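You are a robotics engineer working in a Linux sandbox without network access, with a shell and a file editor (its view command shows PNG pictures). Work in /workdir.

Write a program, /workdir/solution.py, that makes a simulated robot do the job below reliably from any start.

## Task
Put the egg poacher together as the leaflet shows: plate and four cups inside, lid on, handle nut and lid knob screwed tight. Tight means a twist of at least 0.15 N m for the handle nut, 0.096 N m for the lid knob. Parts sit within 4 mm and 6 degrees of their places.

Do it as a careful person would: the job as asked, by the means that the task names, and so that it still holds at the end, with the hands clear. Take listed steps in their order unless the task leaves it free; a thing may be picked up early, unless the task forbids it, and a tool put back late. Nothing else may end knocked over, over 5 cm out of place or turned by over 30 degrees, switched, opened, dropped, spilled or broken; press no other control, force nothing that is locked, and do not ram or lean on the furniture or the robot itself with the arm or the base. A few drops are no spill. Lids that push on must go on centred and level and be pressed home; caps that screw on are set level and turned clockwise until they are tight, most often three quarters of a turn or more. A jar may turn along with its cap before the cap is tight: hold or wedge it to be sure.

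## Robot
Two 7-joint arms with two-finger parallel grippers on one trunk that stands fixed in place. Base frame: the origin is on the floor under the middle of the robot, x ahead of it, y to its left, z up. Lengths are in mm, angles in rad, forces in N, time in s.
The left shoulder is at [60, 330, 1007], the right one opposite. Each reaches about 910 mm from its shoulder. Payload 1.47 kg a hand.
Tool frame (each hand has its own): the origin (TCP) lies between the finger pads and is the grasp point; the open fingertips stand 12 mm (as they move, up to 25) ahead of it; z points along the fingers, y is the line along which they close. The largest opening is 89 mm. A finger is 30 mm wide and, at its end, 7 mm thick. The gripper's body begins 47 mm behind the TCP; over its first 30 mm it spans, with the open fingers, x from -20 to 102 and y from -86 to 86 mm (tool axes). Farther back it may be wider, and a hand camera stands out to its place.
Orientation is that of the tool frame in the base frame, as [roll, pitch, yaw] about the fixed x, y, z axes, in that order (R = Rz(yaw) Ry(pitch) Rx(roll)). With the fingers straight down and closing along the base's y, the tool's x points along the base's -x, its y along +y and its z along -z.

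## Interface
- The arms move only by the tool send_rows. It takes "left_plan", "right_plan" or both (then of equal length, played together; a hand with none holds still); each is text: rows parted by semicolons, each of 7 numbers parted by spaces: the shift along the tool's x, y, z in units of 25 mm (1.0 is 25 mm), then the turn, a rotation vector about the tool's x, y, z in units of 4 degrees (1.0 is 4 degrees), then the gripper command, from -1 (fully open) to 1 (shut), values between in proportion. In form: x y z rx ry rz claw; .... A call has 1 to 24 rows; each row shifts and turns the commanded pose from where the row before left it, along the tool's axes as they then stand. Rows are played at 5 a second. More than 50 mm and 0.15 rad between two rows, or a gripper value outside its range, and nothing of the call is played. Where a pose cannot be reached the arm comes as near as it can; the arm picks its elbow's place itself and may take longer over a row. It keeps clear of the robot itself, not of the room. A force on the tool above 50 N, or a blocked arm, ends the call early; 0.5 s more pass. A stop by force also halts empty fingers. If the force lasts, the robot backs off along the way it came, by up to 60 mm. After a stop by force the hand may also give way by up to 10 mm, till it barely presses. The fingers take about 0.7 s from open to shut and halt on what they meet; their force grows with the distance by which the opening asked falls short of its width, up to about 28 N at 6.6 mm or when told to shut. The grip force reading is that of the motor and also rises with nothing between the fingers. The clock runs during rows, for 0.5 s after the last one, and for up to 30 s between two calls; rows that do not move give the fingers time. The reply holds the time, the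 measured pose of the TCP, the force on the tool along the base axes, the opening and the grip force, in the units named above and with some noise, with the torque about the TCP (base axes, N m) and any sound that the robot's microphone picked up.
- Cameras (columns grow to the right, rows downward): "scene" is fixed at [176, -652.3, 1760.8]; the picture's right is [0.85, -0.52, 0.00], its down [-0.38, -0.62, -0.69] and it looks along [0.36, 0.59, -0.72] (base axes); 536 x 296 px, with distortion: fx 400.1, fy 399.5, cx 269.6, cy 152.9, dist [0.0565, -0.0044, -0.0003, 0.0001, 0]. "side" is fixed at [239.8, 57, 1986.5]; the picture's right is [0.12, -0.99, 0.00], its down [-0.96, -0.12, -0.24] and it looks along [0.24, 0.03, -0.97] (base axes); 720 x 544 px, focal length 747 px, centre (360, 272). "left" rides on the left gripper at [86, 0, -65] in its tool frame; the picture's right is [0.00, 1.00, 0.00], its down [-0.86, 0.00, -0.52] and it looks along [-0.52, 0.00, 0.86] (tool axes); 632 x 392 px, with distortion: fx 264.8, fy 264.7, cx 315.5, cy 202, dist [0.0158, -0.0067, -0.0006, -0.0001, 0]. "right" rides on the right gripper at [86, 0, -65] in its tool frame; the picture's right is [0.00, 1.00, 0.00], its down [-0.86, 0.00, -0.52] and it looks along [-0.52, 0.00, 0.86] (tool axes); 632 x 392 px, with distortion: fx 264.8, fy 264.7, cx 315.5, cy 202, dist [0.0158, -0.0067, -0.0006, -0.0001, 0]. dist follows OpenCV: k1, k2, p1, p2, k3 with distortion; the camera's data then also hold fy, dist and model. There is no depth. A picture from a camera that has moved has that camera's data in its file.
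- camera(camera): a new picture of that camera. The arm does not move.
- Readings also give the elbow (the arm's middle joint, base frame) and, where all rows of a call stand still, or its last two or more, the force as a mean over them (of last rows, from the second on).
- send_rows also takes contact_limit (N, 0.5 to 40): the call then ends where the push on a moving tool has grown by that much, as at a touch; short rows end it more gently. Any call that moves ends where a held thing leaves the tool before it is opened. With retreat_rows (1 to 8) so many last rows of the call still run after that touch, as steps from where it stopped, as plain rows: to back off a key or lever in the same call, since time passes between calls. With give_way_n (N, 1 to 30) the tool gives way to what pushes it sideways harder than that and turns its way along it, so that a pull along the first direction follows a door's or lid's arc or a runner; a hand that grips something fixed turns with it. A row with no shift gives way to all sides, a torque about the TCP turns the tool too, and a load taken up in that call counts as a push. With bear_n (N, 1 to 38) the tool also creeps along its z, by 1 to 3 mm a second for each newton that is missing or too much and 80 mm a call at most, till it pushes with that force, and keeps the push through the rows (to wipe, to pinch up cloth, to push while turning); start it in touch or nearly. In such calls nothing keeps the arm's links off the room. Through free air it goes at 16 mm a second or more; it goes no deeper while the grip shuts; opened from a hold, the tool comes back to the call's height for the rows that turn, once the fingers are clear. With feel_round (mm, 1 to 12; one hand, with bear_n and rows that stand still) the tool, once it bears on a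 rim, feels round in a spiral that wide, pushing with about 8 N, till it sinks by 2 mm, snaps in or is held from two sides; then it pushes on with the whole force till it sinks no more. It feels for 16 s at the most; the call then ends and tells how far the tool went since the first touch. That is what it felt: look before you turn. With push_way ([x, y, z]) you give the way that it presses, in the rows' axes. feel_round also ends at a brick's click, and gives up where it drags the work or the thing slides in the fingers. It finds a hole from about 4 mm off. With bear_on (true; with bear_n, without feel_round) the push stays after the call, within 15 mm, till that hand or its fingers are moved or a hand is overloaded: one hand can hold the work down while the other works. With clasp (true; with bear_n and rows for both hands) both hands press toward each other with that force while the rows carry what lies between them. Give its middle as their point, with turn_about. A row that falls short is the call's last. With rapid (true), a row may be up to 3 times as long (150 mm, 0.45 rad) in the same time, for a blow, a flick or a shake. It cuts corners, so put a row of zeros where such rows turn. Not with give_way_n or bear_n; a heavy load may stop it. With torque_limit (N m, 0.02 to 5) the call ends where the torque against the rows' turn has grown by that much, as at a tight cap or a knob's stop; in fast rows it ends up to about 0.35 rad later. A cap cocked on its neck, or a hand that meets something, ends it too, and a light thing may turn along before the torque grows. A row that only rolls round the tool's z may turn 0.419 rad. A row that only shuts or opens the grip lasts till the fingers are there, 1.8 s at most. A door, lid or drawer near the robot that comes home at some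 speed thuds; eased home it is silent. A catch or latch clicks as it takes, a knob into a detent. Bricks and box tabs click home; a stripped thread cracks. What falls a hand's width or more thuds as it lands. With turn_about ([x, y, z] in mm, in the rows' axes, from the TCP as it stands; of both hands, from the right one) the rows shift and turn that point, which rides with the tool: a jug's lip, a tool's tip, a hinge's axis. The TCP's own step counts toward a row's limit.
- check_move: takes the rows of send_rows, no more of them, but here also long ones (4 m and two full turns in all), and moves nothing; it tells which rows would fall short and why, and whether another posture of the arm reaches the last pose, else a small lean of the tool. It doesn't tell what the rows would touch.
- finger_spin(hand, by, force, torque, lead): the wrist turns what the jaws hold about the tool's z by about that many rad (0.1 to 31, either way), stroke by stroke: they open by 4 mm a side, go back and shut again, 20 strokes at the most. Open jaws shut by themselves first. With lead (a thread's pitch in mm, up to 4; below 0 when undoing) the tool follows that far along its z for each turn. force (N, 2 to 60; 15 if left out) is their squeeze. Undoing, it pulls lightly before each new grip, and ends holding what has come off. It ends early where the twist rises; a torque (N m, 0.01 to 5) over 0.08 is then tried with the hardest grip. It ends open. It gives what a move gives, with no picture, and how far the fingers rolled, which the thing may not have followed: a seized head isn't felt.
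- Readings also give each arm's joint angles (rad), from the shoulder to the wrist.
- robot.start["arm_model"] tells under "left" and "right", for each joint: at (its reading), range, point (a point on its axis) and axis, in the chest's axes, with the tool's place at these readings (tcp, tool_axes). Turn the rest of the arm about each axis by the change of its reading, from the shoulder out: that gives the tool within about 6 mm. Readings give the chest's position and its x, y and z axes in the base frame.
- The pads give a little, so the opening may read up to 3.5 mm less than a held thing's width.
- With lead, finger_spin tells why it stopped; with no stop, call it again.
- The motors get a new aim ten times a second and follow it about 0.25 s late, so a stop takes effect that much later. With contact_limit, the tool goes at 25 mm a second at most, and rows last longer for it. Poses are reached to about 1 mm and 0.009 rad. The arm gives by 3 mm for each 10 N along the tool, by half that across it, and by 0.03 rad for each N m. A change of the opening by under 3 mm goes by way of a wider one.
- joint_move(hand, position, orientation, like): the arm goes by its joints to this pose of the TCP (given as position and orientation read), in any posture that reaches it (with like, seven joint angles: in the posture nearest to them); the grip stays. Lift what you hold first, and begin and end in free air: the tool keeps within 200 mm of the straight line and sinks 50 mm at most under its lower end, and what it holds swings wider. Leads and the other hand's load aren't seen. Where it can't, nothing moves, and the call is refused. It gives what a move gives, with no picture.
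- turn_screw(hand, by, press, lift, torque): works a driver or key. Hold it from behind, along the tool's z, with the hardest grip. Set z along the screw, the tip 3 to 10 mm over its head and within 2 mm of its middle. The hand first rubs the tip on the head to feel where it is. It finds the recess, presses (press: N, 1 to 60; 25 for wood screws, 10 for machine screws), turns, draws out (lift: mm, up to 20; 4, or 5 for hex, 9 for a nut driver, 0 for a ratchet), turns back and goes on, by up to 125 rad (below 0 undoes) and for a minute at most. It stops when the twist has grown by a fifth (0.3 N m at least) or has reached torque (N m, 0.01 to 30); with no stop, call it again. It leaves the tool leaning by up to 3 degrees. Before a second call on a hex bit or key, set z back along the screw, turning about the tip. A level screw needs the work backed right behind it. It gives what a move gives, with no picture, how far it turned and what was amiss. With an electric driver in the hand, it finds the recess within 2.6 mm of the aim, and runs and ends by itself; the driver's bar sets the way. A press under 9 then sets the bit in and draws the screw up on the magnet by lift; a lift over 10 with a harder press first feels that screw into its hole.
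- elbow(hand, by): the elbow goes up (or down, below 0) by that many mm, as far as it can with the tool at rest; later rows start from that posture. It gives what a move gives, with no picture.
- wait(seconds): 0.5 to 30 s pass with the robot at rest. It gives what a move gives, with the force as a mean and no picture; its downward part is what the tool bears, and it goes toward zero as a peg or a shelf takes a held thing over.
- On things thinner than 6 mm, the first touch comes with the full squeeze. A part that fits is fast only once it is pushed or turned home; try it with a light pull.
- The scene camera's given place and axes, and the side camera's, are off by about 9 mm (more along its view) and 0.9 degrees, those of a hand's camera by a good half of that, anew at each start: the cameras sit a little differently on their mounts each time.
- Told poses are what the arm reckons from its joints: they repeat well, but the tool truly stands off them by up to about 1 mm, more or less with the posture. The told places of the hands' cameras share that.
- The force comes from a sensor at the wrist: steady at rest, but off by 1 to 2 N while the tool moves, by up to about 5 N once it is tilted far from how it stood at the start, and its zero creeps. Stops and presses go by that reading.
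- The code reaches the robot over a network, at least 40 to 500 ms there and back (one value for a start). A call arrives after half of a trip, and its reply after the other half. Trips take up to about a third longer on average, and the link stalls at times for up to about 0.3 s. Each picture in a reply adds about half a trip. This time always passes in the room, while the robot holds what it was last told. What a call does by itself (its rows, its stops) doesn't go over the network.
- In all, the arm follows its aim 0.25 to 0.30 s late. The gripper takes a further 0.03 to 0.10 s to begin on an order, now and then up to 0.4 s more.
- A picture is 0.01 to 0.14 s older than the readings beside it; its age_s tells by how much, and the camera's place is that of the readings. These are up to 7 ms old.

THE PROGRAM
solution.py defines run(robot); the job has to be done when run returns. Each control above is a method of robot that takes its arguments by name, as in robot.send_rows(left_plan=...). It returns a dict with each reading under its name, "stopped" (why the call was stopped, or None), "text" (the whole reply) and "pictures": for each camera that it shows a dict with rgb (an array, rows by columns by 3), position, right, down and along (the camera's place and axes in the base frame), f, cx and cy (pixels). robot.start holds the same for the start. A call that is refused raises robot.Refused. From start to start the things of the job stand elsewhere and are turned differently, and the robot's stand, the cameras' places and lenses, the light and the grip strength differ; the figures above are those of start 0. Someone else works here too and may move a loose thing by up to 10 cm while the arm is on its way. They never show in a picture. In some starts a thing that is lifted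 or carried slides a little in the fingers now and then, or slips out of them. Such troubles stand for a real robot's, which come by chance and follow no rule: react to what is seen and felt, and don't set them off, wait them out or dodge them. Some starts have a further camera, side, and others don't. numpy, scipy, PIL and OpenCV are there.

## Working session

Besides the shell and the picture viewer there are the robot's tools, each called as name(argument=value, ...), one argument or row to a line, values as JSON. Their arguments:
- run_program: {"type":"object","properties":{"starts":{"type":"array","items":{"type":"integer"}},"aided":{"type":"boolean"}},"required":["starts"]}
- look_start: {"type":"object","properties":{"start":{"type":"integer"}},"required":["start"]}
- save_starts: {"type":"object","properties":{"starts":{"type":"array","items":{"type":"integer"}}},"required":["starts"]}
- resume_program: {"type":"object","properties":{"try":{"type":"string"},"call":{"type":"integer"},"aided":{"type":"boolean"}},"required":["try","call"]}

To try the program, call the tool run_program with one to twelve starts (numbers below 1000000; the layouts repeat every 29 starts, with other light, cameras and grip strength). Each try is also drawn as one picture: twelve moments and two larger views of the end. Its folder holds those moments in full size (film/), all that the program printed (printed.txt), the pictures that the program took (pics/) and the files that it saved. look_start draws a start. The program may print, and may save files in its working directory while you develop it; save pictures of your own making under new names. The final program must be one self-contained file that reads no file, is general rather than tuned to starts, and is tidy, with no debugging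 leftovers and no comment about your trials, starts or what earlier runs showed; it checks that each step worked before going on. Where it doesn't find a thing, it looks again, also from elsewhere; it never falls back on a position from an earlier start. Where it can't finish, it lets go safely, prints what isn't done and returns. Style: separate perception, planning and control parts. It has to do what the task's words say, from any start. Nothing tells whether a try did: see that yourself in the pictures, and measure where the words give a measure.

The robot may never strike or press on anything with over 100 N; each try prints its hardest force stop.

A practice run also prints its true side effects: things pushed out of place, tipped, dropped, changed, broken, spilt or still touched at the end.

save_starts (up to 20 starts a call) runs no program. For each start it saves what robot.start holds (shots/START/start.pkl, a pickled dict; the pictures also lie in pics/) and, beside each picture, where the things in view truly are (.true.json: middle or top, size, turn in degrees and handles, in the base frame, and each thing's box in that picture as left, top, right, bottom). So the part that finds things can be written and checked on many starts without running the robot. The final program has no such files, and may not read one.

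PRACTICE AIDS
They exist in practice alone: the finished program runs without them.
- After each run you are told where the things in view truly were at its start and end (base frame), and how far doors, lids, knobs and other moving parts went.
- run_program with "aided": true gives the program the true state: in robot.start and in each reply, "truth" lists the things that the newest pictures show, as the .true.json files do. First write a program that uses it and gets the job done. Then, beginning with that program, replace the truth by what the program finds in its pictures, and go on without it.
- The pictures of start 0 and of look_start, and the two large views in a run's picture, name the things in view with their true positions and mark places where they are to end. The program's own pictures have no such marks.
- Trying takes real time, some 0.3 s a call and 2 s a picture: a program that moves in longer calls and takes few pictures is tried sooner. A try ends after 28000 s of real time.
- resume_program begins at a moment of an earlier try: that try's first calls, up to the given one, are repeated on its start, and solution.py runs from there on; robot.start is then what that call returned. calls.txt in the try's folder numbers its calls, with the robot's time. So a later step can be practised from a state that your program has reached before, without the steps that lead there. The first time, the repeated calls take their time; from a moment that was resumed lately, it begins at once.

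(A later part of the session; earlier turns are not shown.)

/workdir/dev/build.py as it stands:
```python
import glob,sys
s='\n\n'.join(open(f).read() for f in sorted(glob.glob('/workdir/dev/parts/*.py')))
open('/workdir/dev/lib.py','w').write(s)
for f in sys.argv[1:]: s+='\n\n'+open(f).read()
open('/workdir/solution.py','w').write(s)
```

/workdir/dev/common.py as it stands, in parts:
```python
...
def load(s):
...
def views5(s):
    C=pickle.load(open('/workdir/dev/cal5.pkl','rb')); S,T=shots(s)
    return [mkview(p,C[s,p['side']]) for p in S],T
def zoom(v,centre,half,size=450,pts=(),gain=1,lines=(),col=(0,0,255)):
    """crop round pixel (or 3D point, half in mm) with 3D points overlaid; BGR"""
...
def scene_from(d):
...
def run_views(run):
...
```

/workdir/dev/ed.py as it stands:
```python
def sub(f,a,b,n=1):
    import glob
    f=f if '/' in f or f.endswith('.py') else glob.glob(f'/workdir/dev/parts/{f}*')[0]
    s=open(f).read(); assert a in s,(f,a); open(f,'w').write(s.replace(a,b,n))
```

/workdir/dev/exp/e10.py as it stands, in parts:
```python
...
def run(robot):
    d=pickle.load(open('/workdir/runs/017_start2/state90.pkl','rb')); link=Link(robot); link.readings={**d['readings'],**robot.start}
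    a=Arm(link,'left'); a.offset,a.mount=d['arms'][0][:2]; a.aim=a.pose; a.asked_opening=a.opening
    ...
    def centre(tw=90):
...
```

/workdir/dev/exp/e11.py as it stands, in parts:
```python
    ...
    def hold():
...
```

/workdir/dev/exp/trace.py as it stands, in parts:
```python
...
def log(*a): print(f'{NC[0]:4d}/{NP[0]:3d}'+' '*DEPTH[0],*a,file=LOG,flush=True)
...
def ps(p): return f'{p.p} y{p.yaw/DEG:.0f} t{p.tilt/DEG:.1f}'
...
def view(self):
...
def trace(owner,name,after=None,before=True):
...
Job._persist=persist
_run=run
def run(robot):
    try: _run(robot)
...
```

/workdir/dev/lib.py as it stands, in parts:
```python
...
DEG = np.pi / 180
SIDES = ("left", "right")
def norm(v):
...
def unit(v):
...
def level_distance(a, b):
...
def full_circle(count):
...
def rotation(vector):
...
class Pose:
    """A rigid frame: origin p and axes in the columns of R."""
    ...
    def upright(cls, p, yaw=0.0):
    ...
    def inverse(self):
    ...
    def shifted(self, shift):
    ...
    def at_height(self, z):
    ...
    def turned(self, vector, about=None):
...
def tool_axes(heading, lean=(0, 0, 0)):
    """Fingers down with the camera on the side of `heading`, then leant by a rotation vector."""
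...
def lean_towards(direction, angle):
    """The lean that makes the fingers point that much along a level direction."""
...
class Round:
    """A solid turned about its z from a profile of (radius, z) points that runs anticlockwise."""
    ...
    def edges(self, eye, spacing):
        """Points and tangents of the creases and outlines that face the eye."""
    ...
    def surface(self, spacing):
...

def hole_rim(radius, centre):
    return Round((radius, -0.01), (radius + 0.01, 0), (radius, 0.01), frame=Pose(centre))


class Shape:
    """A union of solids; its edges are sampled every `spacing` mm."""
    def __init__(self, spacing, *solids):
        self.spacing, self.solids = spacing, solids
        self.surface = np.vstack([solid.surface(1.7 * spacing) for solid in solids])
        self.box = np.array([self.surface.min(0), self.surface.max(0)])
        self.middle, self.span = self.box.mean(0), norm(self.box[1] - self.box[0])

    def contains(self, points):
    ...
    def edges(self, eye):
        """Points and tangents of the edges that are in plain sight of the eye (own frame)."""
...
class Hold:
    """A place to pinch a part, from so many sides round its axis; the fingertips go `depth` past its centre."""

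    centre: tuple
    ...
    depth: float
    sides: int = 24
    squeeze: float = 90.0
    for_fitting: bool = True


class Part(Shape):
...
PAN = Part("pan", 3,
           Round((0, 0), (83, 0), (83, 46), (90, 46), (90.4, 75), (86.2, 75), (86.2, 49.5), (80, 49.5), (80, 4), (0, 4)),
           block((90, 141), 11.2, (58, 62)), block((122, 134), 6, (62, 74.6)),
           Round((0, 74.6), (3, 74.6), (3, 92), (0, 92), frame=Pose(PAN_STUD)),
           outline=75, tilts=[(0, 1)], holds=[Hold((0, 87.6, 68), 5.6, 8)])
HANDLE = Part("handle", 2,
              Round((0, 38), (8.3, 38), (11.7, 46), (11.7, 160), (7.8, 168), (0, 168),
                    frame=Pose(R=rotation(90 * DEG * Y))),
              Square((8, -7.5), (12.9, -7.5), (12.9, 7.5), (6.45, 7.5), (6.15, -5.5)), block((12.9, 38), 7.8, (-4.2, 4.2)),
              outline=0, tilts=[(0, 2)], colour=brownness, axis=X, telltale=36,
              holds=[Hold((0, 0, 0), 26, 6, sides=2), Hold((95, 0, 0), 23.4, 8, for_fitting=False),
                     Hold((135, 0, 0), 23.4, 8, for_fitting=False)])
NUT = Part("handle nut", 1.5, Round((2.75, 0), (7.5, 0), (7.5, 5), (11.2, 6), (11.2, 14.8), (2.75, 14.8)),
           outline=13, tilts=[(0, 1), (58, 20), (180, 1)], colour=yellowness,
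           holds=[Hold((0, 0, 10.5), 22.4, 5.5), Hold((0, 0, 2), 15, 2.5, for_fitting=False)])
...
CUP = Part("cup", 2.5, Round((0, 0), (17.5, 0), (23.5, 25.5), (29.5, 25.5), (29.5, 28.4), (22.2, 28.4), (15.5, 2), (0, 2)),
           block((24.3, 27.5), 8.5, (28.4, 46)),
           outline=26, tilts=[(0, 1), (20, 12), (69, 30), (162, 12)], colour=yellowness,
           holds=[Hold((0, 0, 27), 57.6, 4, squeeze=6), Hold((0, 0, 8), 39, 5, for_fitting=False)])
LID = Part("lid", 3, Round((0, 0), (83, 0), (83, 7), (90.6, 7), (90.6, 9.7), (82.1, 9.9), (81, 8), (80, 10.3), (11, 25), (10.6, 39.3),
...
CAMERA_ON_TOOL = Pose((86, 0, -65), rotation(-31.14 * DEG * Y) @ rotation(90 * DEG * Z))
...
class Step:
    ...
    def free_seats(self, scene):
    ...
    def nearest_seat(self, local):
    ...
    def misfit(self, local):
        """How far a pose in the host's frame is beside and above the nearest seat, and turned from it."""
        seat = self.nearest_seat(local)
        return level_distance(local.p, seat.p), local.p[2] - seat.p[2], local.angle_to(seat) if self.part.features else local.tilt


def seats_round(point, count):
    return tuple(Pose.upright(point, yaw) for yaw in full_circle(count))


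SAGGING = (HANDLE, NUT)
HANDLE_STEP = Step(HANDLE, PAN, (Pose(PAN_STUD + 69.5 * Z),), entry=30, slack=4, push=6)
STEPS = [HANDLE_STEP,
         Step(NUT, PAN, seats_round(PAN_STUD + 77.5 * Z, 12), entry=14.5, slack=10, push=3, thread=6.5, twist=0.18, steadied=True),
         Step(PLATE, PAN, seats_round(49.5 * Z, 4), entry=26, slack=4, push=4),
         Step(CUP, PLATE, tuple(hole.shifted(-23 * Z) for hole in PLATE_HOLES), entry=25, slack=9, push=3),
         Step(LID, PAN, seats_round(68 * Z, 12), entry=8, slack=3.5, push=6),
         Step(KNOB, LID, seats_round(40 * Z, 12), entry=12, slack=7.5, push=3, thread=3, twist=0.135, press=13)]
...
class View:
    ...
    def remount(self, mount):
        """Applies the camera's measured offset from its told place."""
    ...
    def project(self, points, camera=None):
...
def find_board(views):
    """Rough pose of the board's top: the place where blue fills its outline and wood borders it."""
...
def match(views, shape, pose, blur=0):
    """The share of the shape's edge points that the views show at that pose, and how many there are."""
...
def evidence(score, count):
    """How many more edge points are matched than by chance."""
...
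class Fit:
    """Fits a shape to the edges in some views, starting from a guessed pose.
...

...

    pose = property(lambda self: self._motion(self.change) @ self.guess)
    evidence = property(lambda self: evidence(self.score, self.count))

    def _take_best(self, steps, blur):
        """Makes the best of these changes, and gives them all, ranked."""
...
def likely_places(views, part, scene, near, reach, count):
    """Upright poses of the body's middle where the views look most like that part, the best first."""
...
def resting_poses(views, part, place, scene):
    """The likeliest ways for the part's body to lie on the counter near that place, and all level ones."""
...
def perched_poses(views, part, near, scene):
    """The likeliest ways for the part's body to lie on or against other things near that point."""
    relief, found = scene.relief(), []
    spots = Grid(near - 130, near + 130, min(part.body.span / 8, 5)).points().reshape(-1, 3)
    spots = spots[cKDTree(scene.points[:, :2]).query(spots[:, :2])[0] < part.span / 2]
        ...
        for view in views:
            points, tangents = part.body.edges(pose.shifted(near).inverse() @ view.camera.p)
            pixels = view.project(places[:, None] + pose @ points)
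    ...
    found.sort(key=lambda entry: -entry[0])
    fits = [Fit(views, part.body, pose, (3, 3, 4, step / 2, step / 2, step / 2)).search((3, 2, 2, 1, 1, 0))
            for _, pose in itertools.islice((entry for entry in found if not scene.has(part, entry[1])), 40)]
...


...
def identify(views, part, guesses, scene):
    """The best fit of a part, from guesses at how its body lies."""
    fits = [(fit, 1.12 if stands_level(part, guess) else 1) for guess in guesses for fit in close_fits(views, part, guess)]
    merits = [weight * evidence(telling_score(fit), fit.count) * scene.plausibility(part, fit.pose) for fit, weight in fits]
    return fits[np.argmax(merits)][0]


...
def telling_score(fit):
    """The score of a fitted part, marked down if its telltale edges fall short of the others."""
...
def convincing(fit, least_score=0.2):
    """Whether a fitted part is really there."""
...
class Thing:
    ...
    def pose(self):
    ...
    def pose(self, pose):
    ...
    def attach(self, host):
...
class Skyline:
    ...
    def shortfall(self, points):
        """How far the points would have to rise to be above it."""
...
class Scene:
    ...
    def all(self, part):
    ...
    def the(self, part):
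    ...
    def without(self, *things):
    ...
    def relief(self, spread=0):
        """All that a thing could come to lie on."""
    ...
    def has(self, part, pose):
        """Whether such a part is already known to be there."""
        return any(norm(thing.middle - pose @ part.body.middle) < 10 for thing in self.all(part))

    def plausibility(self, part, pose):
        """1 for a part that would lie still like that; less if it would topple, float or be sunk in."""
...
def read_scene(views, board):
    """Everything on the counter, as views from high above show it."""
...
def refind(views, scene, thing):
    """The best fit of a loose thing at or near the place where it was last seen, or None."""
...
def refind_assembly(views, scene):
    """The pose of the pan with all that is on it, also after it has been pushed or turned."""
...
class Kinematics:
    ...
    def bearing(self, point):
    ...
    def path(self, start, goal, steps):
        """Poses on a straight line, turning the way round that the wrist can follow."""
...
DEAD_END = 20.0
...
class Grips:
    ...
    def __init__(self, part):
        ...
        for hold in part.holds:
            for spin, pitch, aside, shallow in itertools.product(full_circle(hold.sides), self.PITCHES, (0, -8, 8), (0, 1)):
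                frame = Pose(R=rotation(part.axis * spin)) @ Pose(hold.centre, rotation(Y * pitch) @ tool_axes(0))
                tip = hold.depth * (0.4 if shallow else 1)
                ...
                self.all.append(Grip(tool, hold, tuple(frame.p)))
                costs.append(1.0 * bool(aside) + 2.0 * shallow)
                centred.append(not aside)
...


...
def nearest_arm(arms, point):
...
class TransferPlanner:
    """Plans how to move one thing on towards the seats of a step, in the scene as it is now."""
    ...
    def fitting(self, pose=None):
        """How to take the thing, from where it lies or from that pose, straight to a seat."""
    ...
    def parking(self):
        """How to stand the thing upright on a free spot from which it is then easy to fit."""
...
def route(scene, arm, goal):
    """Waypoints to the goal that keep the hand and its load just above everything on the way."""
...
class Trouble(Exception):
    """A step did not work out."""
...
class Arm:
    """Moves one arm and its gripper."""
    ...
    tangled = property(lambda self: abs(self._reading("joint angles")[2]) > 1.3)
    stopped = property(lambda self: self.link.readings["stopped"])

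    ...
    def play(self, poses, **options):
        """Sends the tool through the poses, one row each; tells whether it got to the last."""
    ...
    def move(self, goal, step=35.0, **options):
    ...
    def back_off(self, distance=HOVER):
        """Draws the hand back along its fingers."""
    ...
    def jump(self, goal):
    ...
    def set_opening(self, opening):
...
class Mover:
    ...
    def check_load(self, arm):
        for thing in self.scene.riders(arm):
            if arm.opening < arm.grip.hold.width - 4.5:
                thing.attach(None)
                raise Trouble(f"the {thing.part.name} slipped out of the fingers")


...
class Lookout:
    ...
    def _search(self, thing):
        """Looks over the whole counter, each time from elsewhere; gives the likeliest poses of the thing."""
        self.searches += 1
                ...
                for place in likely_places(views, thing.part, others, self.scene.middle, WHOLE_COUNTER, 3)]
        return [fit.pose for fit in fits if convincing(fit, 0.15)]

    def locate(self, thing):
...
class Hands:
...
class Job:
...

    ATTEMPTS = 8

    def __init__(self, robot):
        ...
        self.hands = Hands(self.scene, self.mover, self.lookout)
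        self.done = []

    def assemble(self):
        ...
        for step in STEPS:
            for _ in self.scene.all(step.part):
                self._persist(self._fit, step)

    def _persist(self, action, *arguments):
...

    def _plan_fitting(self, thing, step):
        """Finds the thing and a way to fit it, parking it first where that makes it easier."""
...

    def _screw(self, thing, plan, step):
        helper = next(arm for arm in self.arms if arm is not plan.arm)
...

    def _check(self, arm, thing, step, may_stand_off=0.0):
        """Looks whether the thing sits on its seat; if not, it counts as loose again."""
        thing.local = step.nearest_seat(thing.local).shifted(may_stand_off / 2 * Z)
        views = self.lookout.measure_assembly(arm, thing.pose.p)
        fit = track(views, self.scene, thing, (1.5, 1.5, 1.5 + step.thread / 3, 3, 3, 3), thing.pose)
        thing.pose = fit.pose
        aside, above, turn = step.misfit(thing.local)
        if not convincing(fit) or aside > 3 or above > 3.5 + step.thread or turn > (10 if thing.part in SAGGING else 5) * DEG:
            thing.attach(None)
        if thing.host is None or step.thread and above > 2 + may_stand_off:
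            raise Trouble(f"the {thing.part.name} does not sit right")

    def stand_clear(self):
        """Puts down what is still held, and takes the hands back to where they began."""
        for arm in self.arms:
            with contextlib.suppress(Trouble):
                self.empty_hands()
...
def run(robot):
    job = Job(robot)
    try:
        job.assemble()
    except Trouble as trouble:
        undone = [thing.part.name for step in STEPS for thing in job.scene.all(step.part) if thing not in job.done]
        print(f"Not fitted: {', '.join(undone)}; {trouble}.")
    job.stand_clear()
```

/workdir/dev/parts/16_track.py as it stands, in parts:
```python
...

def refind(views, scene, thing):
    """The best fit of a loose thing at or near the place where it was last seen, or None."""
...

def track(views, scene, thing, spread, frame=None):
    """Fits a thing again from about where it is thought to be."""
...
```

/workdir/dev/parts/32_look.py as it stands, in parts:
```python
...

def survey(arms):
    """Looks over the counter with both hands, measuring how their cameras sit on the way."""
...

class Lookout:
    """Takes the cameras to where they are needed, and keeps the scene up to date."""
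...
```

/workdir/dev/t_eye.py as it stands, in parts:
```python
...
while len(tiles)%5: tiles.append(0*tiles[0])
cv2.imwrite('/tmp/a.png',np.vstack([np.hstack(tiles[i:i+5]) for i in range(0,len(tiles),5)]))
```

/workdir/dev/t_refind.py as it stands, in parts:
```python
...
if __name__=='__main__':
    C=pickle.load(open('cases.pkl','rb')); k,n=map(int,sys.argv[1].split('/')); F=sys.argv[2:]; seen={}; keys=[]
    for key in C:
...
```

```bash
cd /workdir/dev; export OMP_NUM_THREADS=1 OPENBLAS_NUM_THREADS=1; ulimit -v 1900000; cat > t_perch.py <<'E'
import sys,re,time
from lib import *; from common import *
for run in sys.argv[1:]:
    V=run_views(run); L=[re.match(r'\s*\d+/\s*(\d+)\s+= _check (.*?)  ',l).groups() for l in open(f'/workdir/runs/{run}/log.txt') if '= _check' in l]
    for n,name in L:
        n=int(n); sc=scene_from(V[n]['state']); vs=[rv(V[n-k]) for k in range(3)]
        th=min((t for t in sc.things if t.part.name==name and t.host),key=lambda t:sum(norm(v.project(t.pose.p)-v.centre) for v in vs))
        th.attach(None); true=th.pose; th.pose=true.shifted((40,30,30)); t0=time.time(); f=refind(vs,sc,th)
        print(run[9:],name,f and 's%.2f/%.2f %s t%.0f'%(f.score,telling_score(f),(f.pose.p-true.p).round(),f.pose.tilt/DEG),'%.0fs'%(time.time()-t0),flush=True)
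E
(timeout 500 python3 t_perch.py 022_start49 > /tmp/o0 2>&1 &); timeout 500 python3 t_perch.py 022_start33 >/tmp/o1 2>&1; sleep 15; cat /tmp/o0 /tmp/o1;  cat > /tmp/a.py <<'E'
import sys; sys.path.insert(0,'/workdir/dev')
from lib import *; from common import *; from t_refind import subject
C=pickle.load(open('cases.pkl','rb')); rows=[]
for key in (('017_start2',80,'handle nut'),('022_start34',102,'handle nut'),('022_start31',28,'handle nut')):
    vs,sc,th=subject(C[key],key[2]); f=refind(vs,sc,th); q=f.pose
    rows.append(np.hstack([zoom(v,q@th.part.middle,40,300,pts=q@th.part.edges(q.inverse()@v.camera.p)[0][::2]) for v in vs]))
cv2.imwrite('/tmp/a.png',np.vstack(rows))
E
timeout 60 python3 /tmp/a.py
```

```text
49 handle s0.58/0.58 [ 0. -0.  2.] t8 59s
49 handle nut s0.21/0.21 [-87. -42. -67.] t77 8s
49 plate s0.60/0.60 [1. 0. 1.] t0 48s
49 cup s0.27/0.27 [160. 115.  -9.] t69 18s
49 cup None 16s
49 cup s0.23/0.23 [ 57. 183. -20.] t26 19s
49 cup s0.21/0.21 [ 5. 55. 30.] t44 19s
49 lid s0.39/0.39 [1. 0. 1.] t0 124s
49 lid knob s0.51/0.51 [ 1. -0.  0.] t0 9s
33 handle s0.54/0.52 [ 1. -0.  2.] t7 61s
33 handle nut s0.29/0.29 [  77. -130.  -72.] t57 8s
33 plate s0.54/0.54 [2. 0. 1.] t0 47s
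33 cup None 17s
33 cup s0.25/0.25 [35. 26. -6.] t70 17s
33 cup s0.22/0.22 [ 37.  54. -10.] t72 18s
33 cup s0.21/0.21 [34. 26. -6.] t69 17s
33 lid s0.39/0.39 [ 1. -0.  0.] t0 130s
33 lid knob s0.51/0.51 [ 1. -1.  1.] t0 10s
```

View /tmp/a.png

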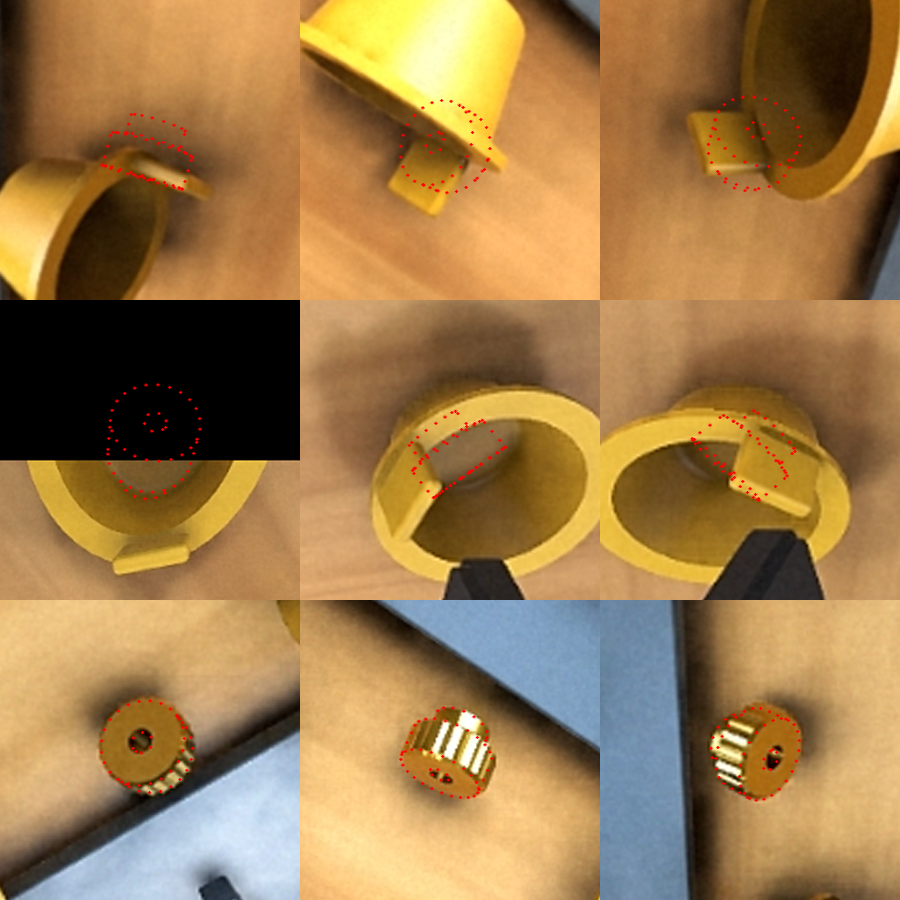

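```bash
cd /workdir/dev; export OMP_NUM_THREADS=1 OPENBLAS_NUM_THREADS=1; ulimit -v 1900000; cat > /tmp/e.py <<'E'
import sys; sys.path.insert(0,'/workdir/dev')
from ed import sub
sub('15','''        """Whether such a part is already known to be there."""
        return any(norm(thing.middle - pose @ part.body.middle) < 10 for thing in self.all(part))
''','''        """Whether a known thing of that part's colour is there already."""
        middle = pose @ part.body.middle
        return any(norm(thing.middle - middle) < (7 if thing.part is part else 20) or norm(thing.points - middle).min() < 7
                   for thing in self.things if part.colour and thing.part.colour is part.colour)
''')
sub('04','''def hole_rim(radius, centre):
    return Round((radius, -0.01), (radius + 0.01, 0), (radius, 0.01), frame=Pose(centre))
''','''class Hole(Round):
    """The upper rim of an upright hole."""

    def __init__(self, radius, centre):
        super().__init__((radius, -0.01), (radius + 0.01, 0), (radius, 0.01), frame=Pose(centre))

    def spares(self, points):
        return level_distance(points, self.frame.p) > self.profile[0, 0] - 0.1
''')
sub('04','''for solid in solids])
        self.box''','''for solid in solids])
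        for hole in (solid for solid in solids if isinstance(solid, Hole)):
            self.surface = self.surface[hole.spares(self.surface)]
        self.box''')
sub('05','hole_rim(','Hole(')
sub('12','''    relief, found = scene.relief(), []
''','''    relief, coarse, found = scene.relief(), Shape(part.body.span / 22, *part.body.solids), []
''')
sub('12','points, tangents = part.body.edges(pose.shifted(near)','points, tangents = coarse.edges(pose.shifted(near)')
sub('12','Fit(views, part.body, pose, (3, 3, 4, step','Fit(views, coarse, pose, (3, 3, 4, step')
s=open('/workdir/dev/parts/16_track.py').read()
a,b=s.index('def refind(views'),s.index('def track(views')
s=s[:a]+'''def candidate_fits(views, scene, thing):
    """Fits of a loose thing where it was last seen, on the counter near there, on its seats and on other things."""
    part, near = thing.part, thing.middle
    yield identify(views, part, [thing.pose] + resting_poses(views, part, Pose.upright(near, thing.pose.yaw), scene), scene)
    for place in likely_places(views, part, scene, near, 170, 2):
        yield fit_at(views, part, place, scene)
    step = next(step for step in STEPS if step.part is part)
    seats = {tuple(seat.p): seat.shifted(step.thread / 2 * Z).turned(DEG * X) for seat in step.free_seats(scene)}
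    yield identify(views, part, list(seats.values()), scene)
    yield identify(views, part, [thing.pose] + perched_poses(views, part, near, scene), scene)


def refind(views, scene, thing):
    """The best fit of a loose thing at or near the place where it was last seen, or None."""
    others, fits = scene.without(thing), []
    for fit in candidate_fits(unobstructed(views, scene, thing), others, thing):
        if convincing(fit, 0.24) and not others.has(thing.part, fit.pose):
            fits.append(fit)
            if convincing(fit, 0.35) and fit.count > 120:
                break
    return max(fits, key=lambda fit: merit(fit, others), default=None)


'''+s[b:]
open('/workdir/dev/parts/16_track.py','w').write(s)
sub('12','''    merits = [weight * evidence(telling_score(fit), fit.count) * scene.plausibility(part, fit.pose) for fit, weight in fits]
    return fits[np.argmax(merits)][0]
''','''    return max(fits, key=lambda entry: entry[1] * merit(entry[0], scene))[0]


def merit(fit, scene):
    return evidence(telling_score(fit), fit.count) * scene.plausibility(fit.shape, fit.pose)
''')
E
python3 /tmp/e.py; python3 build.py exp/trace.py; (timeout 500 python3 t_perch.py 022_start49 > /tmp/o0 2>&1 &); sed 's/^for run in sys.argv/import lib; lib.Step.free_seats=lambda s,sc:[Pose((300,500,750))]\nfor run in sys.argv/' t_perch.py > t_perch2.py; timeout 500 python3 t_perch2.py 022_start33 >/tmp/o1 2>&1; cat /tmp/o0 /tmp/o1; timeout 200 python3 t_refind.py 0/1 "start2/8" "start34/102"
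```

```text
49 handle s0.57/0.57 [ 0. -0.  2.] t8 9s
49 handle nut s0.40/0.40 [-3.  2.  0.] t1 2s
49 plate s0.60/0.60 [1. 0. 1.] t0 13s
49 cup s0.58/0.58 [-0.  1. -0.] t0 8s
49 cup s0.57/0.57 [ 1.  1. -0.] t0 7s
49 cup s0.58/0.58 [ 0.  0. -0.] t0 8s
49 cup s0.58/0.58 [ 1. -0. -0.] t0 6s
49 lid s0.39/0.39 [1. 0. 0.] t0 4s
49 lid knob s0.51/0.51 [ 1. -0.  1.] t0 2s
33 handle s0.54/0.52 [ 1. -0.  2.] t7 46s
33 handle nut s0.29/0.29 [ 34.  35. -71.] t60 8s
33 plate s0.54/0.54 [1. 0. 1.] t0 29s
33 cup s0.62/0.62 [ 0.  0. -0.] t0 15s
33 cup s0.60/0.60 [-1. -0. -0.] t0 15s
33 cup s0.57/0.57 [ 1.  1. -1.] t0 15s
33 cup s0.57/0.57 [-0. -1. -0.] t0 18s
33 lid s0.39/0.39 [ 1. -0.  0.] t0 39s
33 lid knob s0.51/0.51 [ 1. -1.  1.] t0 8s
017_start2 80 handle nut None truth [([581.0, -62.0, 835.0], 0)] 7s
017_start2 83 handle nut s0.40/0.40 tilt 1/0 [-1.9  0.2  1.6] 2s
017_start2 86 handle nut None truth [([581.0, -62.0, 835.0], 0)] 7s
017_start2 89 handle nut s0.38/0.38 tilt 2/0 [-1.   0.5  1.2] 8s
022_start34 102 handle nut s0.31/0.31 tilt 57/58 [-0.5 -0.7 -0.2] 6s
0 good, 0.0s
```

```bash
cd /workdir/dev; cat parts/16_track.py | sed -n 20,75p; ps aux | grep t_ | grep python | wc -l
```

```text
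def unobstructed(views, scene, *things):
    """The views, knowing that all but these things may stand in the way."""
    screen = Screen(scene.without(*things).points)
    return [view.behind(screen) for view in views]


def candidate_fits(views, scene, thing):
    """Fits of a loose thing where it was last seen, on the counter near there, on its seats and on other things."""
    part, near = thing.part, thing.middle
    yield identify(views, part, [thing.pose] + resting_poses(views, part, Pose.upright(near, thing.pose.yaw), scene), scene)
    for place in likely_places(views, part, scene, near, 170, 2):
        yield fit_at(views, part, place, scene)
    step = next(step for step in STEPS if step.part is part)
    seats = {tuple(seat.p): seat.shifted(step.thread / 2 * Z).turned(DEG * X) for seat in step.free_seats(scene)}
    yield identify(views, part, list(seats.values()), scene)
    yield identify(views, part, [thing.pose] + perched_poses(views, part, near, scene), scene)


def refind(views, scene, thing):
    """The best fit of a loose thing at or near the place where it was last seen, or None."""
    others, fits = scene.without(thing), []
    for fit in candidate_fits(unobstructed(views, scene, thing), others, thing):
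        if convincing(fit, 0.24) and not others.has(thing.part, fit.pose):
            fits.append(fit)
            if convincing(fit, 0.35) and fit.count > 120:
                break
    return max(fits, key=lambda fit: merit(fit, others), default=None)


def track(views, scene, thing, spread, frame=None):
    """Fits a thing again from about where it is thought to be."""
    return Fit(unobstructed(views, scene, thing), thing.part, thing.pose, spread, frame).search().polish()


def track_in_hand(view, scene, thing, pinch):
    """Fits a held thing, which may have slid and swung in the pinch (a frame with the tool's axes)."""
    slight = track([view], scene, thing, (1.5, 0.3, 1.5, 0.5, 3, 0.5), pinch)
    roll, fits = 5 if thing.part is CUP else 1, []
    for slide, angle in itertools.product((0, 5), np.arange(-30, 31, 15) * DEG):
        start = thing.pose.turned(pinch.y * angle, pinch.p).shifted(slide * pinch.z)
        fits.append(Fit(slight.views, thing.part, start, (3, 0.4, 3, roll, 7, 3), pinch).search((3, 2, 2, 1, 1, 0)).polish())
    return max([slight] + fits, key=lambda fit: fit.evidence * (1.3 if fit is slight else 1))


def assembly_fit(views, scene, spread, pose=None):
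    """A fit, not yet run, of the pan with all that is on it as one shape."""
    pan = scene.the(PAN)
    members = [pan] + scene.riders(pan)
    shape = Shape(3, *(solid.moved(pan.pose.inverse() @ member.pose) for member in members for solid in member.part.solids))
    return Fit(unobstructed(views, scene, *members), shape, pose or pan.pose, spread, Pose((pose or pan.pose).p))


def refind_assembly(views, scene):
    """The pose of the pan with all that is on it, also after it has been pushed or turned."""
    pan = scene.the(PAN)
0
```

```bash
cd /workdir/runs; grep -h -B1 "_check cup" 022*/log.txt | grep track | sed 's/.*\] y\(-*[0-9]*\) t[0-9.]* s\([0-9.]*\).*\] y\(-*[0-9]*\) t.*/\1\/\3/' | tr '\n' ' '; echo; grep -h "_check \(cup\|plate\)" 022*/log.txt | sed 's/.*misfit//' | tr -d '\n'; echo; grep -n -A22 "TROUBLE the cup" 022_start51/log.txt | cut -c1-190
```

```text
-46/-136 -136/134 134/44 44/-46 -43/-133 -133/137 46/-44 134/44 44/-46 -137/133 134/44 -46/-136 -135/134 -45/-136 135/45 44/-46 -137/133 43/-47 132/42 -47/-138 -46/-136 -135/135 44/-45 134/45 -135/135 133/43 44/-46 -45/-136 -45/-136 -140/129 135/45 45/-45 47/-43 -134/136 136/46 -45/-135 
 [0.8 1.  0.5]  [ 0.7 -0.8  0.9]  [ 0.6 -0.2  1.4]  [ 0.4 -0.3  1. ]  [ 0.3 -0.8  0.8]  [1.  0.5 0.9]  [ 0.2 -0.1  0.9]  [ 0.5 -0.1  1.3]  [ 0.5 -0.1  0.4]  [ 0.7 -0.1  1.7]  [0.5 0.6 0.2]  [ 0.4 -0.1  0.3]  [ 0.4 -0.1  0.9]  [0.1 0.  0.2]  [ 1.  -0.1  0.2]  [0.4 0.7 0.1]  [ 0.4 -0.4  0.8]  [ 0.4 -0.3  0.5]  [ 0.6 -0.   0.8]  [0.2 0.  0.6]  [1.1 0.9 0.6]  [ 0.6 -0.5  0.5]  [ 0.2 -0.2  0.3]  [ 0.5 -0.3  0.9]  [ 0.4 -0.3  0.2]  [0.4 0.5 0.9]  [ 0.6 -0.6  1. ]  [0.1 0.2 1. ]  [ 0.4 -0.2  1.2]  [0.5 0.5 1.1]  [0.6 0.5 0.6]  [ 0.6 -0.3  1. ]  [ 0.5 -0.4  1.1]  [ 0.2 -0.2  0.4]  [ 0.4 -0.2  0.4]  [0.7 0.5 0.5]  [ 0.4 -0.2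  0.6]  [ 0.8 -0.1  4.3]  [0.6 0.2 0.6]  [ 0.7 -0.   0.5]  [1.4 0.8 0.3]  [0.6 0.1 1.2]  [ 0.7 -0.4  1. ]  [ 1.3 -0.3  1. ]  [ 0.1 -0.2  0.4] 
136: 420/ 89  TROUBLE the cup is not where it was
137- 421/ 89 locate cup
138- 430/ 92   = refind cup fit [ 783.2 -311.1  740. ] y-85 t0.0 s0.55 n746 ch[ 0.  0. -0.][-0.   0.  -2.3] c0.76 | err [0.2 0.8 0. ] y-174 t0  12s
139- 439/ 95   = refind cup fit [ 783.  -311.2  740.1] y-84 t0.0 s0.56 n714 ch[0.  0.1 0. ][-0.  -0.   0.4] c0.75 | err [-0.   0.8  0.1] y-174 t0  
140- 448/ 98  = refind_assembly  fit [594.4   5.4 750.2] y-91 t0.1 s0.45 n4054 ch[-0.   0.1  0.2][ 0.   0.  -0.1] | err [0.  2.2 0.2] y-91 t0  
141- 448/ 98 grasp cup <right c3.4 gap20 w57.6 g[-4.8  0.9 45.6] lean10 tw-1 -> [560.3 -29.2 777.2] y-135 t0.3>
142- 452/ 99   = track cup fit [ 783.3 -311.2  740.2] y-84 t0.1 s0.52 n263 ch[0.3 0.1 0. ][-0.1 -0.  -0.3] c0.92 | err [0.3 0.8 0.2] y-174 t0  
143- 454/100   = track cup fit [ 783.8 -311.   740.2] y-85 t0.1 s0.51 n255 ch[0.5 0.1 0. ][-0.  -0.  -0.1] c0.92 | err [0.8 1.  0.2] y-174 t0  
144- 458/100  = grasp  op 58.9 local [ 0.3 -0.1 -0.5] 
145- 463/101   = track cup fit [560.4 -29.  812.5] y-136 t0.7 s0.50 n229 ch[ 0.1  0.1 -0.3][ 0.   0.3 -0. ] c0.94 | err [ 0.1 -0.1  0.5] y134 t0  
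146- 466/101    . send_rows {'contact_limit': 3} row 24 (right hand): touch   p [564.4 -26.9 827. ] F [0.3, 0.3, 1.1] Tz -0.02 op 58.5
147- 466/101  = seat cup  at [ 0.1 -0.1  4.3] F [0.3 0.3 1.1] 
148- 477/104   = refind_assembly  fit [594.5   5.4 750.2] y-91 t0.1 s0.43 n4200 ch[0.  0.  0.1][0. 0. 0.] | err [0.1 2.2 0.3] y-91 t0  
149- 477/104   = track cup fit [559.5 -29.  777.2] y-140 t0.4 s0.60 n585 ch[ 0.4 -0.7 -0.1][-0.5 -0.2 -4.2] c0.65 | err [-0.3  0.   0.2] y129 t0  
150- 477/104  = _check cup  misfit [ 0.8 -0.1  4.3] 
151- 478/104 ===== _fit step cup t=1089
152- 478/104 locate cup
153- 487/107   = refind cup fit [ 578.8 -423.2  739.9] y99 t0.0 s0.55 n719 ch[ 0.  -0.1 -0.1][-0.  -0.   1.4] c0.87 | err [-0.2  0.8 -0.1] y8 t0  
154- 487/107 grasp cup <right c0.6 gap20 w57.6 g[-1.5 -0.4 44.4] lean5 tw-82 -> [560.7  40.1 776.9] y135 t0.3>
155- 490/108   = track cup fit [ 578.8 -423.1  739.9] y98 t0.0 s0.58 n251 ch[0.  0.1 0. ][ 0.  -0.  -0.3] c0.85 | err [-0.2  1.  -0.1] y8 t0  
156- 492/109   = track cup fit [ 578.5 -422.7  740. ] y98 t0.0 s0.57 n255 ch[-0.3  0.4  0. ][ 0.   0.  -0.2] c0.77 | err [-0.5  1.3 -0. ] y8 t0  
157- 498/109  = grasp  op 56.2 local [ 0.2  0.2 -0.8] 
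158- 502/110   = track cup fit [559.9  40.7 810.6] y135 t0.4 s0.41 n220 ch[ 0.9 -0.2  0.4][-0.1 -0.7  0. ] c0.87 | err [-1.   1.8 -1.4] y45 t3  
```

```bash
cd /workdir/dev; export OMP_NUM_THREADS=1 OPENBLAS_NUM_THREADS=1; ulimit -v 1900000; cat > /tmp/e.py <<'E'
import sys; sys.path.insert(0,'/workdir/dev')
from ed import sub
# holds
sub('04','''    """A place to pinch a part, from so many sides round its axis; the fingertips go `depth` past its centre."""
''','''    """A place to pinch a part, turned about its axis to these `sides` (degrees); the tips go `depth` past its centre."""
''')
sub('04','''    sides: int = 24
''','''    sides: tuple = tuple(range(0, 360, 15))
''')
sub('04','''    for_fitting: bool = True
''','''    for_fitting: bool = True
    cost: float = 0.0
''')
sub('05','sides=2)','sides=(0, 180))')
sub('05','''Hold((0, 0, 8), 39, 5, for_fitting=False)])''','''Hold((0, 0, 8), 39, 5, for_fitting=False),
                  Hold((22, 0, 43), 17, 6, sides=(0,), cost=4), Hold((-22, 0, 43), 17, 6, sides=(180,), cost=4)])''')
sub('22','itertools.product(full_circle(hold.sides), self','itertools.product(hold.sides, self')
sub('22','for spin, pitch','for side, pitch')
sub('22','rotation(part.axis * spin)','rotation(side * DEG * part.axis)')
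sub('22','costs.append(1.0 *','costs.append(hold.cost + 1.0 *')
# steps
sub('07','''if self.part.features else local.tilt

''','''if self.part.features else local.tilt

    def accepts(self, local):
        """Whether a part with that pose in the host's frame is on a seat, or on the thread above it."""
        aside, above, turn = self.misfit(local)
        leeway = 2.2 if self.thread or self.part is HANDLE else 1
        return aside < 3 * leeway and abs(above) < 3.5 + self.thread and turn < 4.5 * DEG * leeway

''')
sub('07','SAGGING = (HANDLE, NUT)\n','')
# fit
sub('11','''    evidence = property(lambda self: evidence(self.score, self.count))
''','''    evidence = property(lambda self: evidence(self.score, self.count))
    strayed = property(lambda self: norm(self.change / self.spread) > 4)
''')
sub('16','''    return max([slight] + fits, key=lambda fit: fit.evidence * (1.3 if fit is slight else 1))''','''    wide = max((fit for fit in fits if not fit.strayed), key=lambda fit: fit.evidence, default=slight)
    return wide if wide.evidence > 1.25 * slight.evidence + 6 else slight''')
# control
sub('30','''    stopped = property(lambda self: self.link.readings["stopped"])''','''    stopped = property(lambda self: self.link.readings["stopped"] or "")''')
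sub('32','''            if arm.opening < arm.grip.hold.width - 4.5:
                thing.attach(None)
''','''            if arm.opening < arm.grip.hold.width - 4.5:
                thing.attach(None)
                thing.pose = thing.pose.shifted(min(self.scene.without(thing).relief().shortfall(thing.points), 0) * Z)
''')
sub('30','''self.link.readings["stopped"] or "")''','''self.link.readings["stopped"])''')
sub('32','''        return [fit.pose for fit in fits if convincing(fit, 0.15)]
''','''        poses = [fit.pose for fit in fits if convincing(fit, 0.15) and not others.has(thing.part, fit.pose)]
        return poses + [Pose(self.scene.the(PAN).middle - thing.part.middle * X)]
''')
sub('32','''gives the likeliest poses of the thing."""''','''gives poses where a closer look may find the thing."""''')
s=open('/workdir/dev/parts/40_job.py').read()
a,b=s.index('    def _plan_fitting'),s.index('    def _screw(self')
s=s[:a]+'''    def _fit_all(self, step):
        while waiting := [thing for thing in self.scene.all(step.part) if thing not in self.done]:
            host = self.scene.the(step.host)
            self._fit(min(waiting, key=lambda thing: level_distance(thing.middle, host.middle)), host, step)

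    def _fit(self, thing, host, step):
        if thing.host is not host:
            self._draw_pan_near()
            self.lookout.locate(thing)
            if step.accepts(host.pose.inverse() @ thing.pose):
                thing.attach(host)
        if thing.host is not host:
            arm = self._put_on(thing, host, step)
        elif step.thread:
            arm = self._screw_again(thing, step)
        else:
            arm = nearest_arm(self.arms, thing.middle)
        self._check(arm, thing, step)
        self.done.add(thing)

    def _plan_fitting(self, thing, step):
        """Finds a way to fit the thing, parking it first where that makes it easier."""
        for most_cost in (4, DEAD_END, DEAD_END):
            plan = self._planner(thing, step).fitting()
            if plan and plan.cost < most_cost:
                return plan
            self._park(thing, step)
            self.lookout.locate(thing)
        raise Trouble(f"no way was found to fit the {thing.part.name}")

    def _put_on(self, thing, host, step):
        plan = self._plan_fitting(thing, step)
        if self.lookout.assembly_seen_by is not plan.arm:
            seat = host.pose.inverse() @ plan.goal
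            self.lookout.measure_assembly(plan.arm, plan.goal.p)
            plan.goal = host.pose @ seat
        self.hands.pick(thing, plan)
        self.hands.seat(thing, plan, step)
        self.hands.release(plan.arm, thing, Pose(thing.pose.p, plan.goal.R).at_height(plan.goal.p[2] + step.thread), host)
        if step.thread:
            self._screw(thing, plan, step)
        plan.arm.back_off()
        return plan.arm

'''+s[b:]
a,b=s.index('    def _check'),s.index('    def stand_clear')
s=s[:a]+'''    def _check(self, arm, thing, step, may_stand_off=0.0):
        """Looks whether the thing and its like sit on their seats; any that does not counts as loose again."""
        thing.local = step.nearest_seat(thing.local).shifted(may_stand_off / 2 * Z)
        views = self.lookout.measure_assembly(arm, thing.pose.p)
        for other in [thing] + [other for other in self.scene.all(thing.part) if other in self.done]:
            fit = track(views, self.scene, other, (1.5, 1.5, 1.5 + step.thread / 3, 3, 3, 3), other.pose)
            if other is thing or fit.count > 200:
                other.pose = fit.pose
                if not (convincing(fit) and step.accepts(other.local)):
                    other.attach(None)
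                    self.done.discard(other)
                    raise Trouble(f"the {thing.part.name} does not sit right")
        if step.thread and step.misfit(thing.local)[1] > 2 + may_stand_off:
            raise Trouble(f"the {thing.part.name} is not screwed down")

'''+s[b:]
s=s.replace('''            for _ in self.scene.all(step.part):
                self._persist(self._fit, step)
''','''            self._persist(self._fit_all, step)
''').replace('self.done = []','self.done = set()').replace('ATTEMPTS = 8','ATTEMPTS = 12')
open('/workdir/dev/parts/40_job.py','w').write(s)
E
python3 /tmp/e.py; python3 build.py exp/trace.py; (timeout 560 python3 t_hand.py 022_start51 022_start57 022_start47 > /tmp/o0 2>&1 &) ; cat > t_check.py <<'E'
import sys,re,time
from lib import *; from common import *
class FakeLink:
    def __init__(s,r): s.readings=r
for run in sys.argv[1:]:
    V=run_views(run); L=[re.match(r'\s*\d+/\s*(\d+)\s+= _check (.*?)  ',l).groups() for l in open(f'/workdir/runs/{run}/log.txt') if '= _check' in l]
    st=pickle.load(open(sorted(glob.glob(f'/workdir/runs/{run}/state*.pkl'))[0],'rb')); arms=[Arm(FakeLink(st['readings']),s) for s in SIDES]; o=[]
    for n,name in L:
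        n=int(n); sc=scene_from(V[n]['state']); vs=[rv(V[n-k]) for k in range(3)]; sc.the(PAN).pose=refind_assembly(vs,sc).pose
        step=[s for s in STEPS if s.part.name==name][0]
        for th in [t for t in sc.things if t.part.name==name and t.host]:
            f=track(vs,sc,th,(1.5,1.5,1.5+step.thread/3,3,3,3),th.pose); th.pose=f.pose
            o.append('%s%.2f/%d/%.0f%s'%(name[0],telling_score(f),f.count,step.misfit(th.local)[2]/DEG,'' if convincing(f) and step.accepts(th.local) else '!!!'))
        if name=='cup': last=sc
    print(run[9:],*o,flush=True)
    if run==sys.argv[1]:
        for th in last.all(CUP):
            h=th.host; th.attach(None); t0=time.time(); P=TransferPlanner(last,arms,th,STEPS[3]); a,b=P.fitting(),P.parking()
            print([p and (p.arm.side,round(p.cost,1),p.gap,p.grip.hold.width,p.grip.pose.p.round(),round(180-p.grip.pose.tilt/DEG)) for p in (a,b)],'%.0fs'%(time.time()-t0),flush=True); th.attach(h)
E
timeout 560 python3 t_check.py 022_start49 022_start31 022_start33 022_start34 022_start42 022_start43 022_start48 022_start51 022_start57; cat /tmp/o0
```

```text
49 h0.58/861/7 h0.40/309/1 p0.60/1820/1 c0.59/647/1 c0.57/621/1 c0.58/575/1 c0.60/570/2 c0.58/636/0 c0.57/602/1 c0.60/425/1 c0.56/673/0 c0.57/644/1 c0.56/634/1 l0.39/2071/0 l0.51/314/1
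[None, None] 29s
[('right', np.float64(7.7), 6, 17, array([11.,  0., 61.]), 10), None] 27s
[('left', np.float64(7.6), 6, 17, array([11.,  0., 61.]), 10), None] 26s
[None, None] 26s
31 h0.52/891/7 h0.39/299/2 p0.44/1817/1 c0.62/622/1 c0.51/678/1 c0.55/683/0 c0.53/633/1 c0.51/602/1 c0.51/621/1 c0.52/693/1 c0.59/547/1 c0.51/682/1 c0.55/530/1 l0.43/2106/0 l0.53/320/1
33 h0.52/944/7 h0.37/303/1 p0.53/1826/1 c0.62/657/1 c0.56/655/1 c0.60/656/1 c0.57/629/0 c0.58/602/2 c0.58/655/1 c0.60/672/0 c0.56/666/1 c0.57/559/2 c0.57/643/2 l0.39/2122/0 l0.51/323/0
34 h0.58/901/7 h0.38/303/1 p0.62/1820/0 c0.58/694/0 c0.59/661/1 c0.57/466/0 c0.62/664/0 c0.57/696/1 c0.58/665/1 c0.59/650/0 c0.61/314/1 c0.57/681/1 c0.57/695/0 l0.38/2048/0 l0.48/323/0
42 h0.53/892/7 h0.39/301/1 p0.49/1833/0 c0.55/646/1 c0.55/635/0 c0.57/661/1 c0.50/689/1 c0.54/651/1 c0.55/440/1 c0.53/668/1 c0.54/682/1 c0.58/580/1 c0.58/552/1 l0.40/2134/0 l0.47/320/1
43 h0.57/856/8 h0.40/297/2 p0.38/1806/1 c0.55/613/0 c0.55/655/1 c0.61/364/2 c0.55/634/1 c0.54/681/1 c0.57/626/1 c0.53/678/0 c0.56/612/1 c0.57/641/0 c0.53/651/2 l0.42/2126/0 l0.47/319/1
48 h0.55/892/7 h0.42/302/2 p0.44/1816/1 c0.58/641/1 c0.56/632/1 c0.56/667/1 c0.54/651/2 c0.56/553/0 c0.53/680/1 c0.55/581/2 c0.57/620/1 c0.57/661/1 c0.56/688/1 l0.44/2106/1 l0.54/318/1
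51 h0.48/885/7 h0.39/305/1 p0.44/1813/0 c0.59/622/1 c0.56/661/0 c0.58/640/4 c0.58/637/1 c0.54/657/1 c0.56/575/5!!! c0.59/611/1 c0.61/622/1 c0.59/675/0 c0.56/540/5!!! l0.43/2125/0 l0.52/324/0
57 h0.49/900/7 h0.38/304/2 p0.42/1833/0 c0.54/611/1 c0.54/646/1 c0.55/407/2 c0.57/630/1 c0.54/570/2 c0.56/661/2 c0.56/623/0 c0.51/518/1 c0.57/601/1 c0.56/670/2 l0.43/2120/0 l0.49/326/0
start51 24 handle WIDE s0.42 moved [-51.3  82.7   9.5] err [-24.   39.2   5.6] tilt 54.0/114 0.7s
start51 32 handle  s0.37 moved [-0.3 -0.9  0.4] err [0.  0.1 0.5] tilt 82.5/77 0.6s
start51 110 cup  s0.42 moved [ 0.5 -0.3 -0.4] err [-0.9  1.8 -1.3] tilt 0.7/3 0.4s
start51 140 lid knob  s0.42 moved [ 0.6 -0.4  0.9] err [ 1.6 -2.   1.1] tilt 0.5/0 0.3s
022_start51 11
start57 97 cup WIDE s0.54 moved [-4.6 -2.6  4.3] err [ 0.4 -0.7 -0.1] tilt 11.4/11 0.4s
start57 135 lid knob  s0.33 moved [-0.2 -0.2  1.2] err [ 0.3 -0.9  1.6] tilt 2.2/0 0.3s
022_start57 12
start47 65 handle  s0.23 moved [-0.1 -0.2  0.2] err [0.3 0.4 0.4] tilt 0.7/1 0.6s
start47 102 handle  s0.30 moved [0.  0.1 0.2] err [1.2 0.1 1.2] tilt 0.1/3 0.5s
022_start47 7
```

```bash
cd /workdir/dev; export OMP_NUM_THREADS=1 OPENBLAS_NUM_THREADS=1; ulimit -v 1900000; cat > /tmp/e.py <<'E'
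import sys; sys.path.insert(0,'/workdir/dev')
from ed import sub
sub('05','Hold((22, 0, 43), 17, 6, sides=(0,), cost=4), Hold((-22, 0, 43), 17, 6,','Hold((23, 0, 44.6), 17, 6, sides=(0,), cost=4), Hold((-23, 0, 44.6), 17, 6,')
sub('16','wide if wide.evidence > 1.25 * slight.evidence + 6 else slight','wide if wide.evidence > 1.25 * slight.evidence + 6 and wide.score > slight.score else slight')
s=open('/workdir/dev/parts/32_look.py').read()
a,b=s.index('def survey'),s.index('class Lookout')
s=s[:a]+'''def calibrate_camera(arm, rough_board):
    """Turns the hand over the board's end to measure how its camera sits; gives the views and the board's pose."""
    for shift in (-50 * X + 300 * arm.outward, -90 * X + 340 * arm.outward, -70 * X + 200 * arm.outward):
        place, views = rough_board.p + shift + 250 * Z, []
        for twist in np.array([-130, -45, 45, 130]) * DEG:
            arm.move(Pose(place, tool_axes(arm.chain.bearing(place) + twist)))
            views.append(arm.view())
        arm.mount, board, misses = calibrate(views, rough_board)
        if (abs(misses) < 1).sum() > max(150, 0.6 * len(misses)):
            return views, board
    raise Trouble("the board was not found")


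def survey(arms):
    """Looks over the counter with both hands."""
    views, boards, looking_down = [], [], tool_axes(0, lean_towards(X, 31 * DEG))
    for arm in arms:
        arm.move(arm.aim.at_height(1130))
    for arm in arms:
        arm.jump(Pose(610 * X + 290 * arm.outward + 1220 * Z, looking_down) @ Pose(-CAMERA_ON_TOOL.p))
        arm.play([arm.aim])
        views.append(arm.view())
    rough_board = find_board(views)
    for arm, overview in zip(arms, views[:]):
        round_views, board = calibrate_camera(arm, rough_board)
        overview.remount(arm.mount)
        arm.move(arm.home)
        views += round_views
        boards.append(board)
    return read_scene(views, Pose.upright(np.mean([board.p for board in boards], 0), np.mean([board.yaw for board in boards])))


'''+s[b:]
open('/workdir/dev/parts/32_look.py','w').write(s)
sub('40','''    job = Job(robot)
    try:
''','''    try:
        job = Job(robot)
    except Trouble as trouble:
        print(f"Nothing was fitted: {trouble}.")
        return
    try:
''')
sub('/workdir/dev/exp/trace.py',"_run=run\n","""_calibrate=calibrate
def calibrate(*a):
    r=_calibrate(*a); log('calibrate',(abs(r[2])<1).sum(),len(r[2])); return r
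_run=run
""")
E
python3 /tmp/e.py; cat > exp/e12.py <<'E'
# deliberate drops over the assembly, to exercise the recovery
_seat12=Hands.seat; DROPS={}; RNG=[None]
def seat12(self,thing,plan,step):
    arm=plan.arm
    if RNG[0] is None: RNG[0]=np.random.default_rng(int(abs(arm.mount[0])*1e6))
    r=RNG[0]; first=thing not in DROPS; DROPS[thing]=1
    if first and r.random()<(0.35 if thing.part is CUP else 0.6):
        hover=(plan.goal@plan.grip.pose).shifted(step.hover*Z); back=unit((arm.aim.p-hover.p)*[1,1,0])
        d=r.choice([0,20,35,50,65,85]); hover=hover.shifted(d*back)
        if d: hover=route(self.scene,arm,hover)[-2] if len(route(self.scene,arm,hover))>2 else hover
        self.mover.travel(arm,hover); log('DROP',thing.part.name,d,ps(thing.pose))
        arm.set_opening(plan.grip.hold.width+8); arm.move(arm.aim.shifted(10*Z)); arm.set_opening(0)
    return _seat12(self,thing,plan,step)
Hands.seat=seat12
Job.ATTEMPTS=7
E
python3 build.py exp/trace.py exp/e12.py; (timeout 500 python3 t_det.py 1 2 3 4 18 19 20 25 26 28 > /tmp/o1 2>&1 &) ; timeout 400 python3 t_check.py 022_start51; cat /tmp/o1 | tail -5
```

```text
51 h0.48/885/7 h0.39/305/1 p0.44/1813/0 c0.59/622/1 c0.56/661/0 c0.58/640/4 c0.58/637/1 c0.54/657/1 c0.56/575/5!!! c0.59/611/1 c0.61/622/1 c0.59/675/0 c0.56/540/5!!! l0.43/2125/0 l0.52/324/0
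[None, None] 34s
[None, None] 36s
[None, None] 35s
[None, None] 36s
    f=identify(best_views(V,pl.p+765*Z,6 if part is PAN else 3),part,pl,sc); th=Thing(part,f.pose); sc.things.append(th)
  File "/workdir/dev/lib.py", line 909, in identify
    fits = [(fit, 1.12 if stands_level(part, guess) else 1) for guess in guesses for fit in close_fits(views, part, guess)]
                                                                         ^^^^^^^
TypeError: 'Pose' object is not iterable
```

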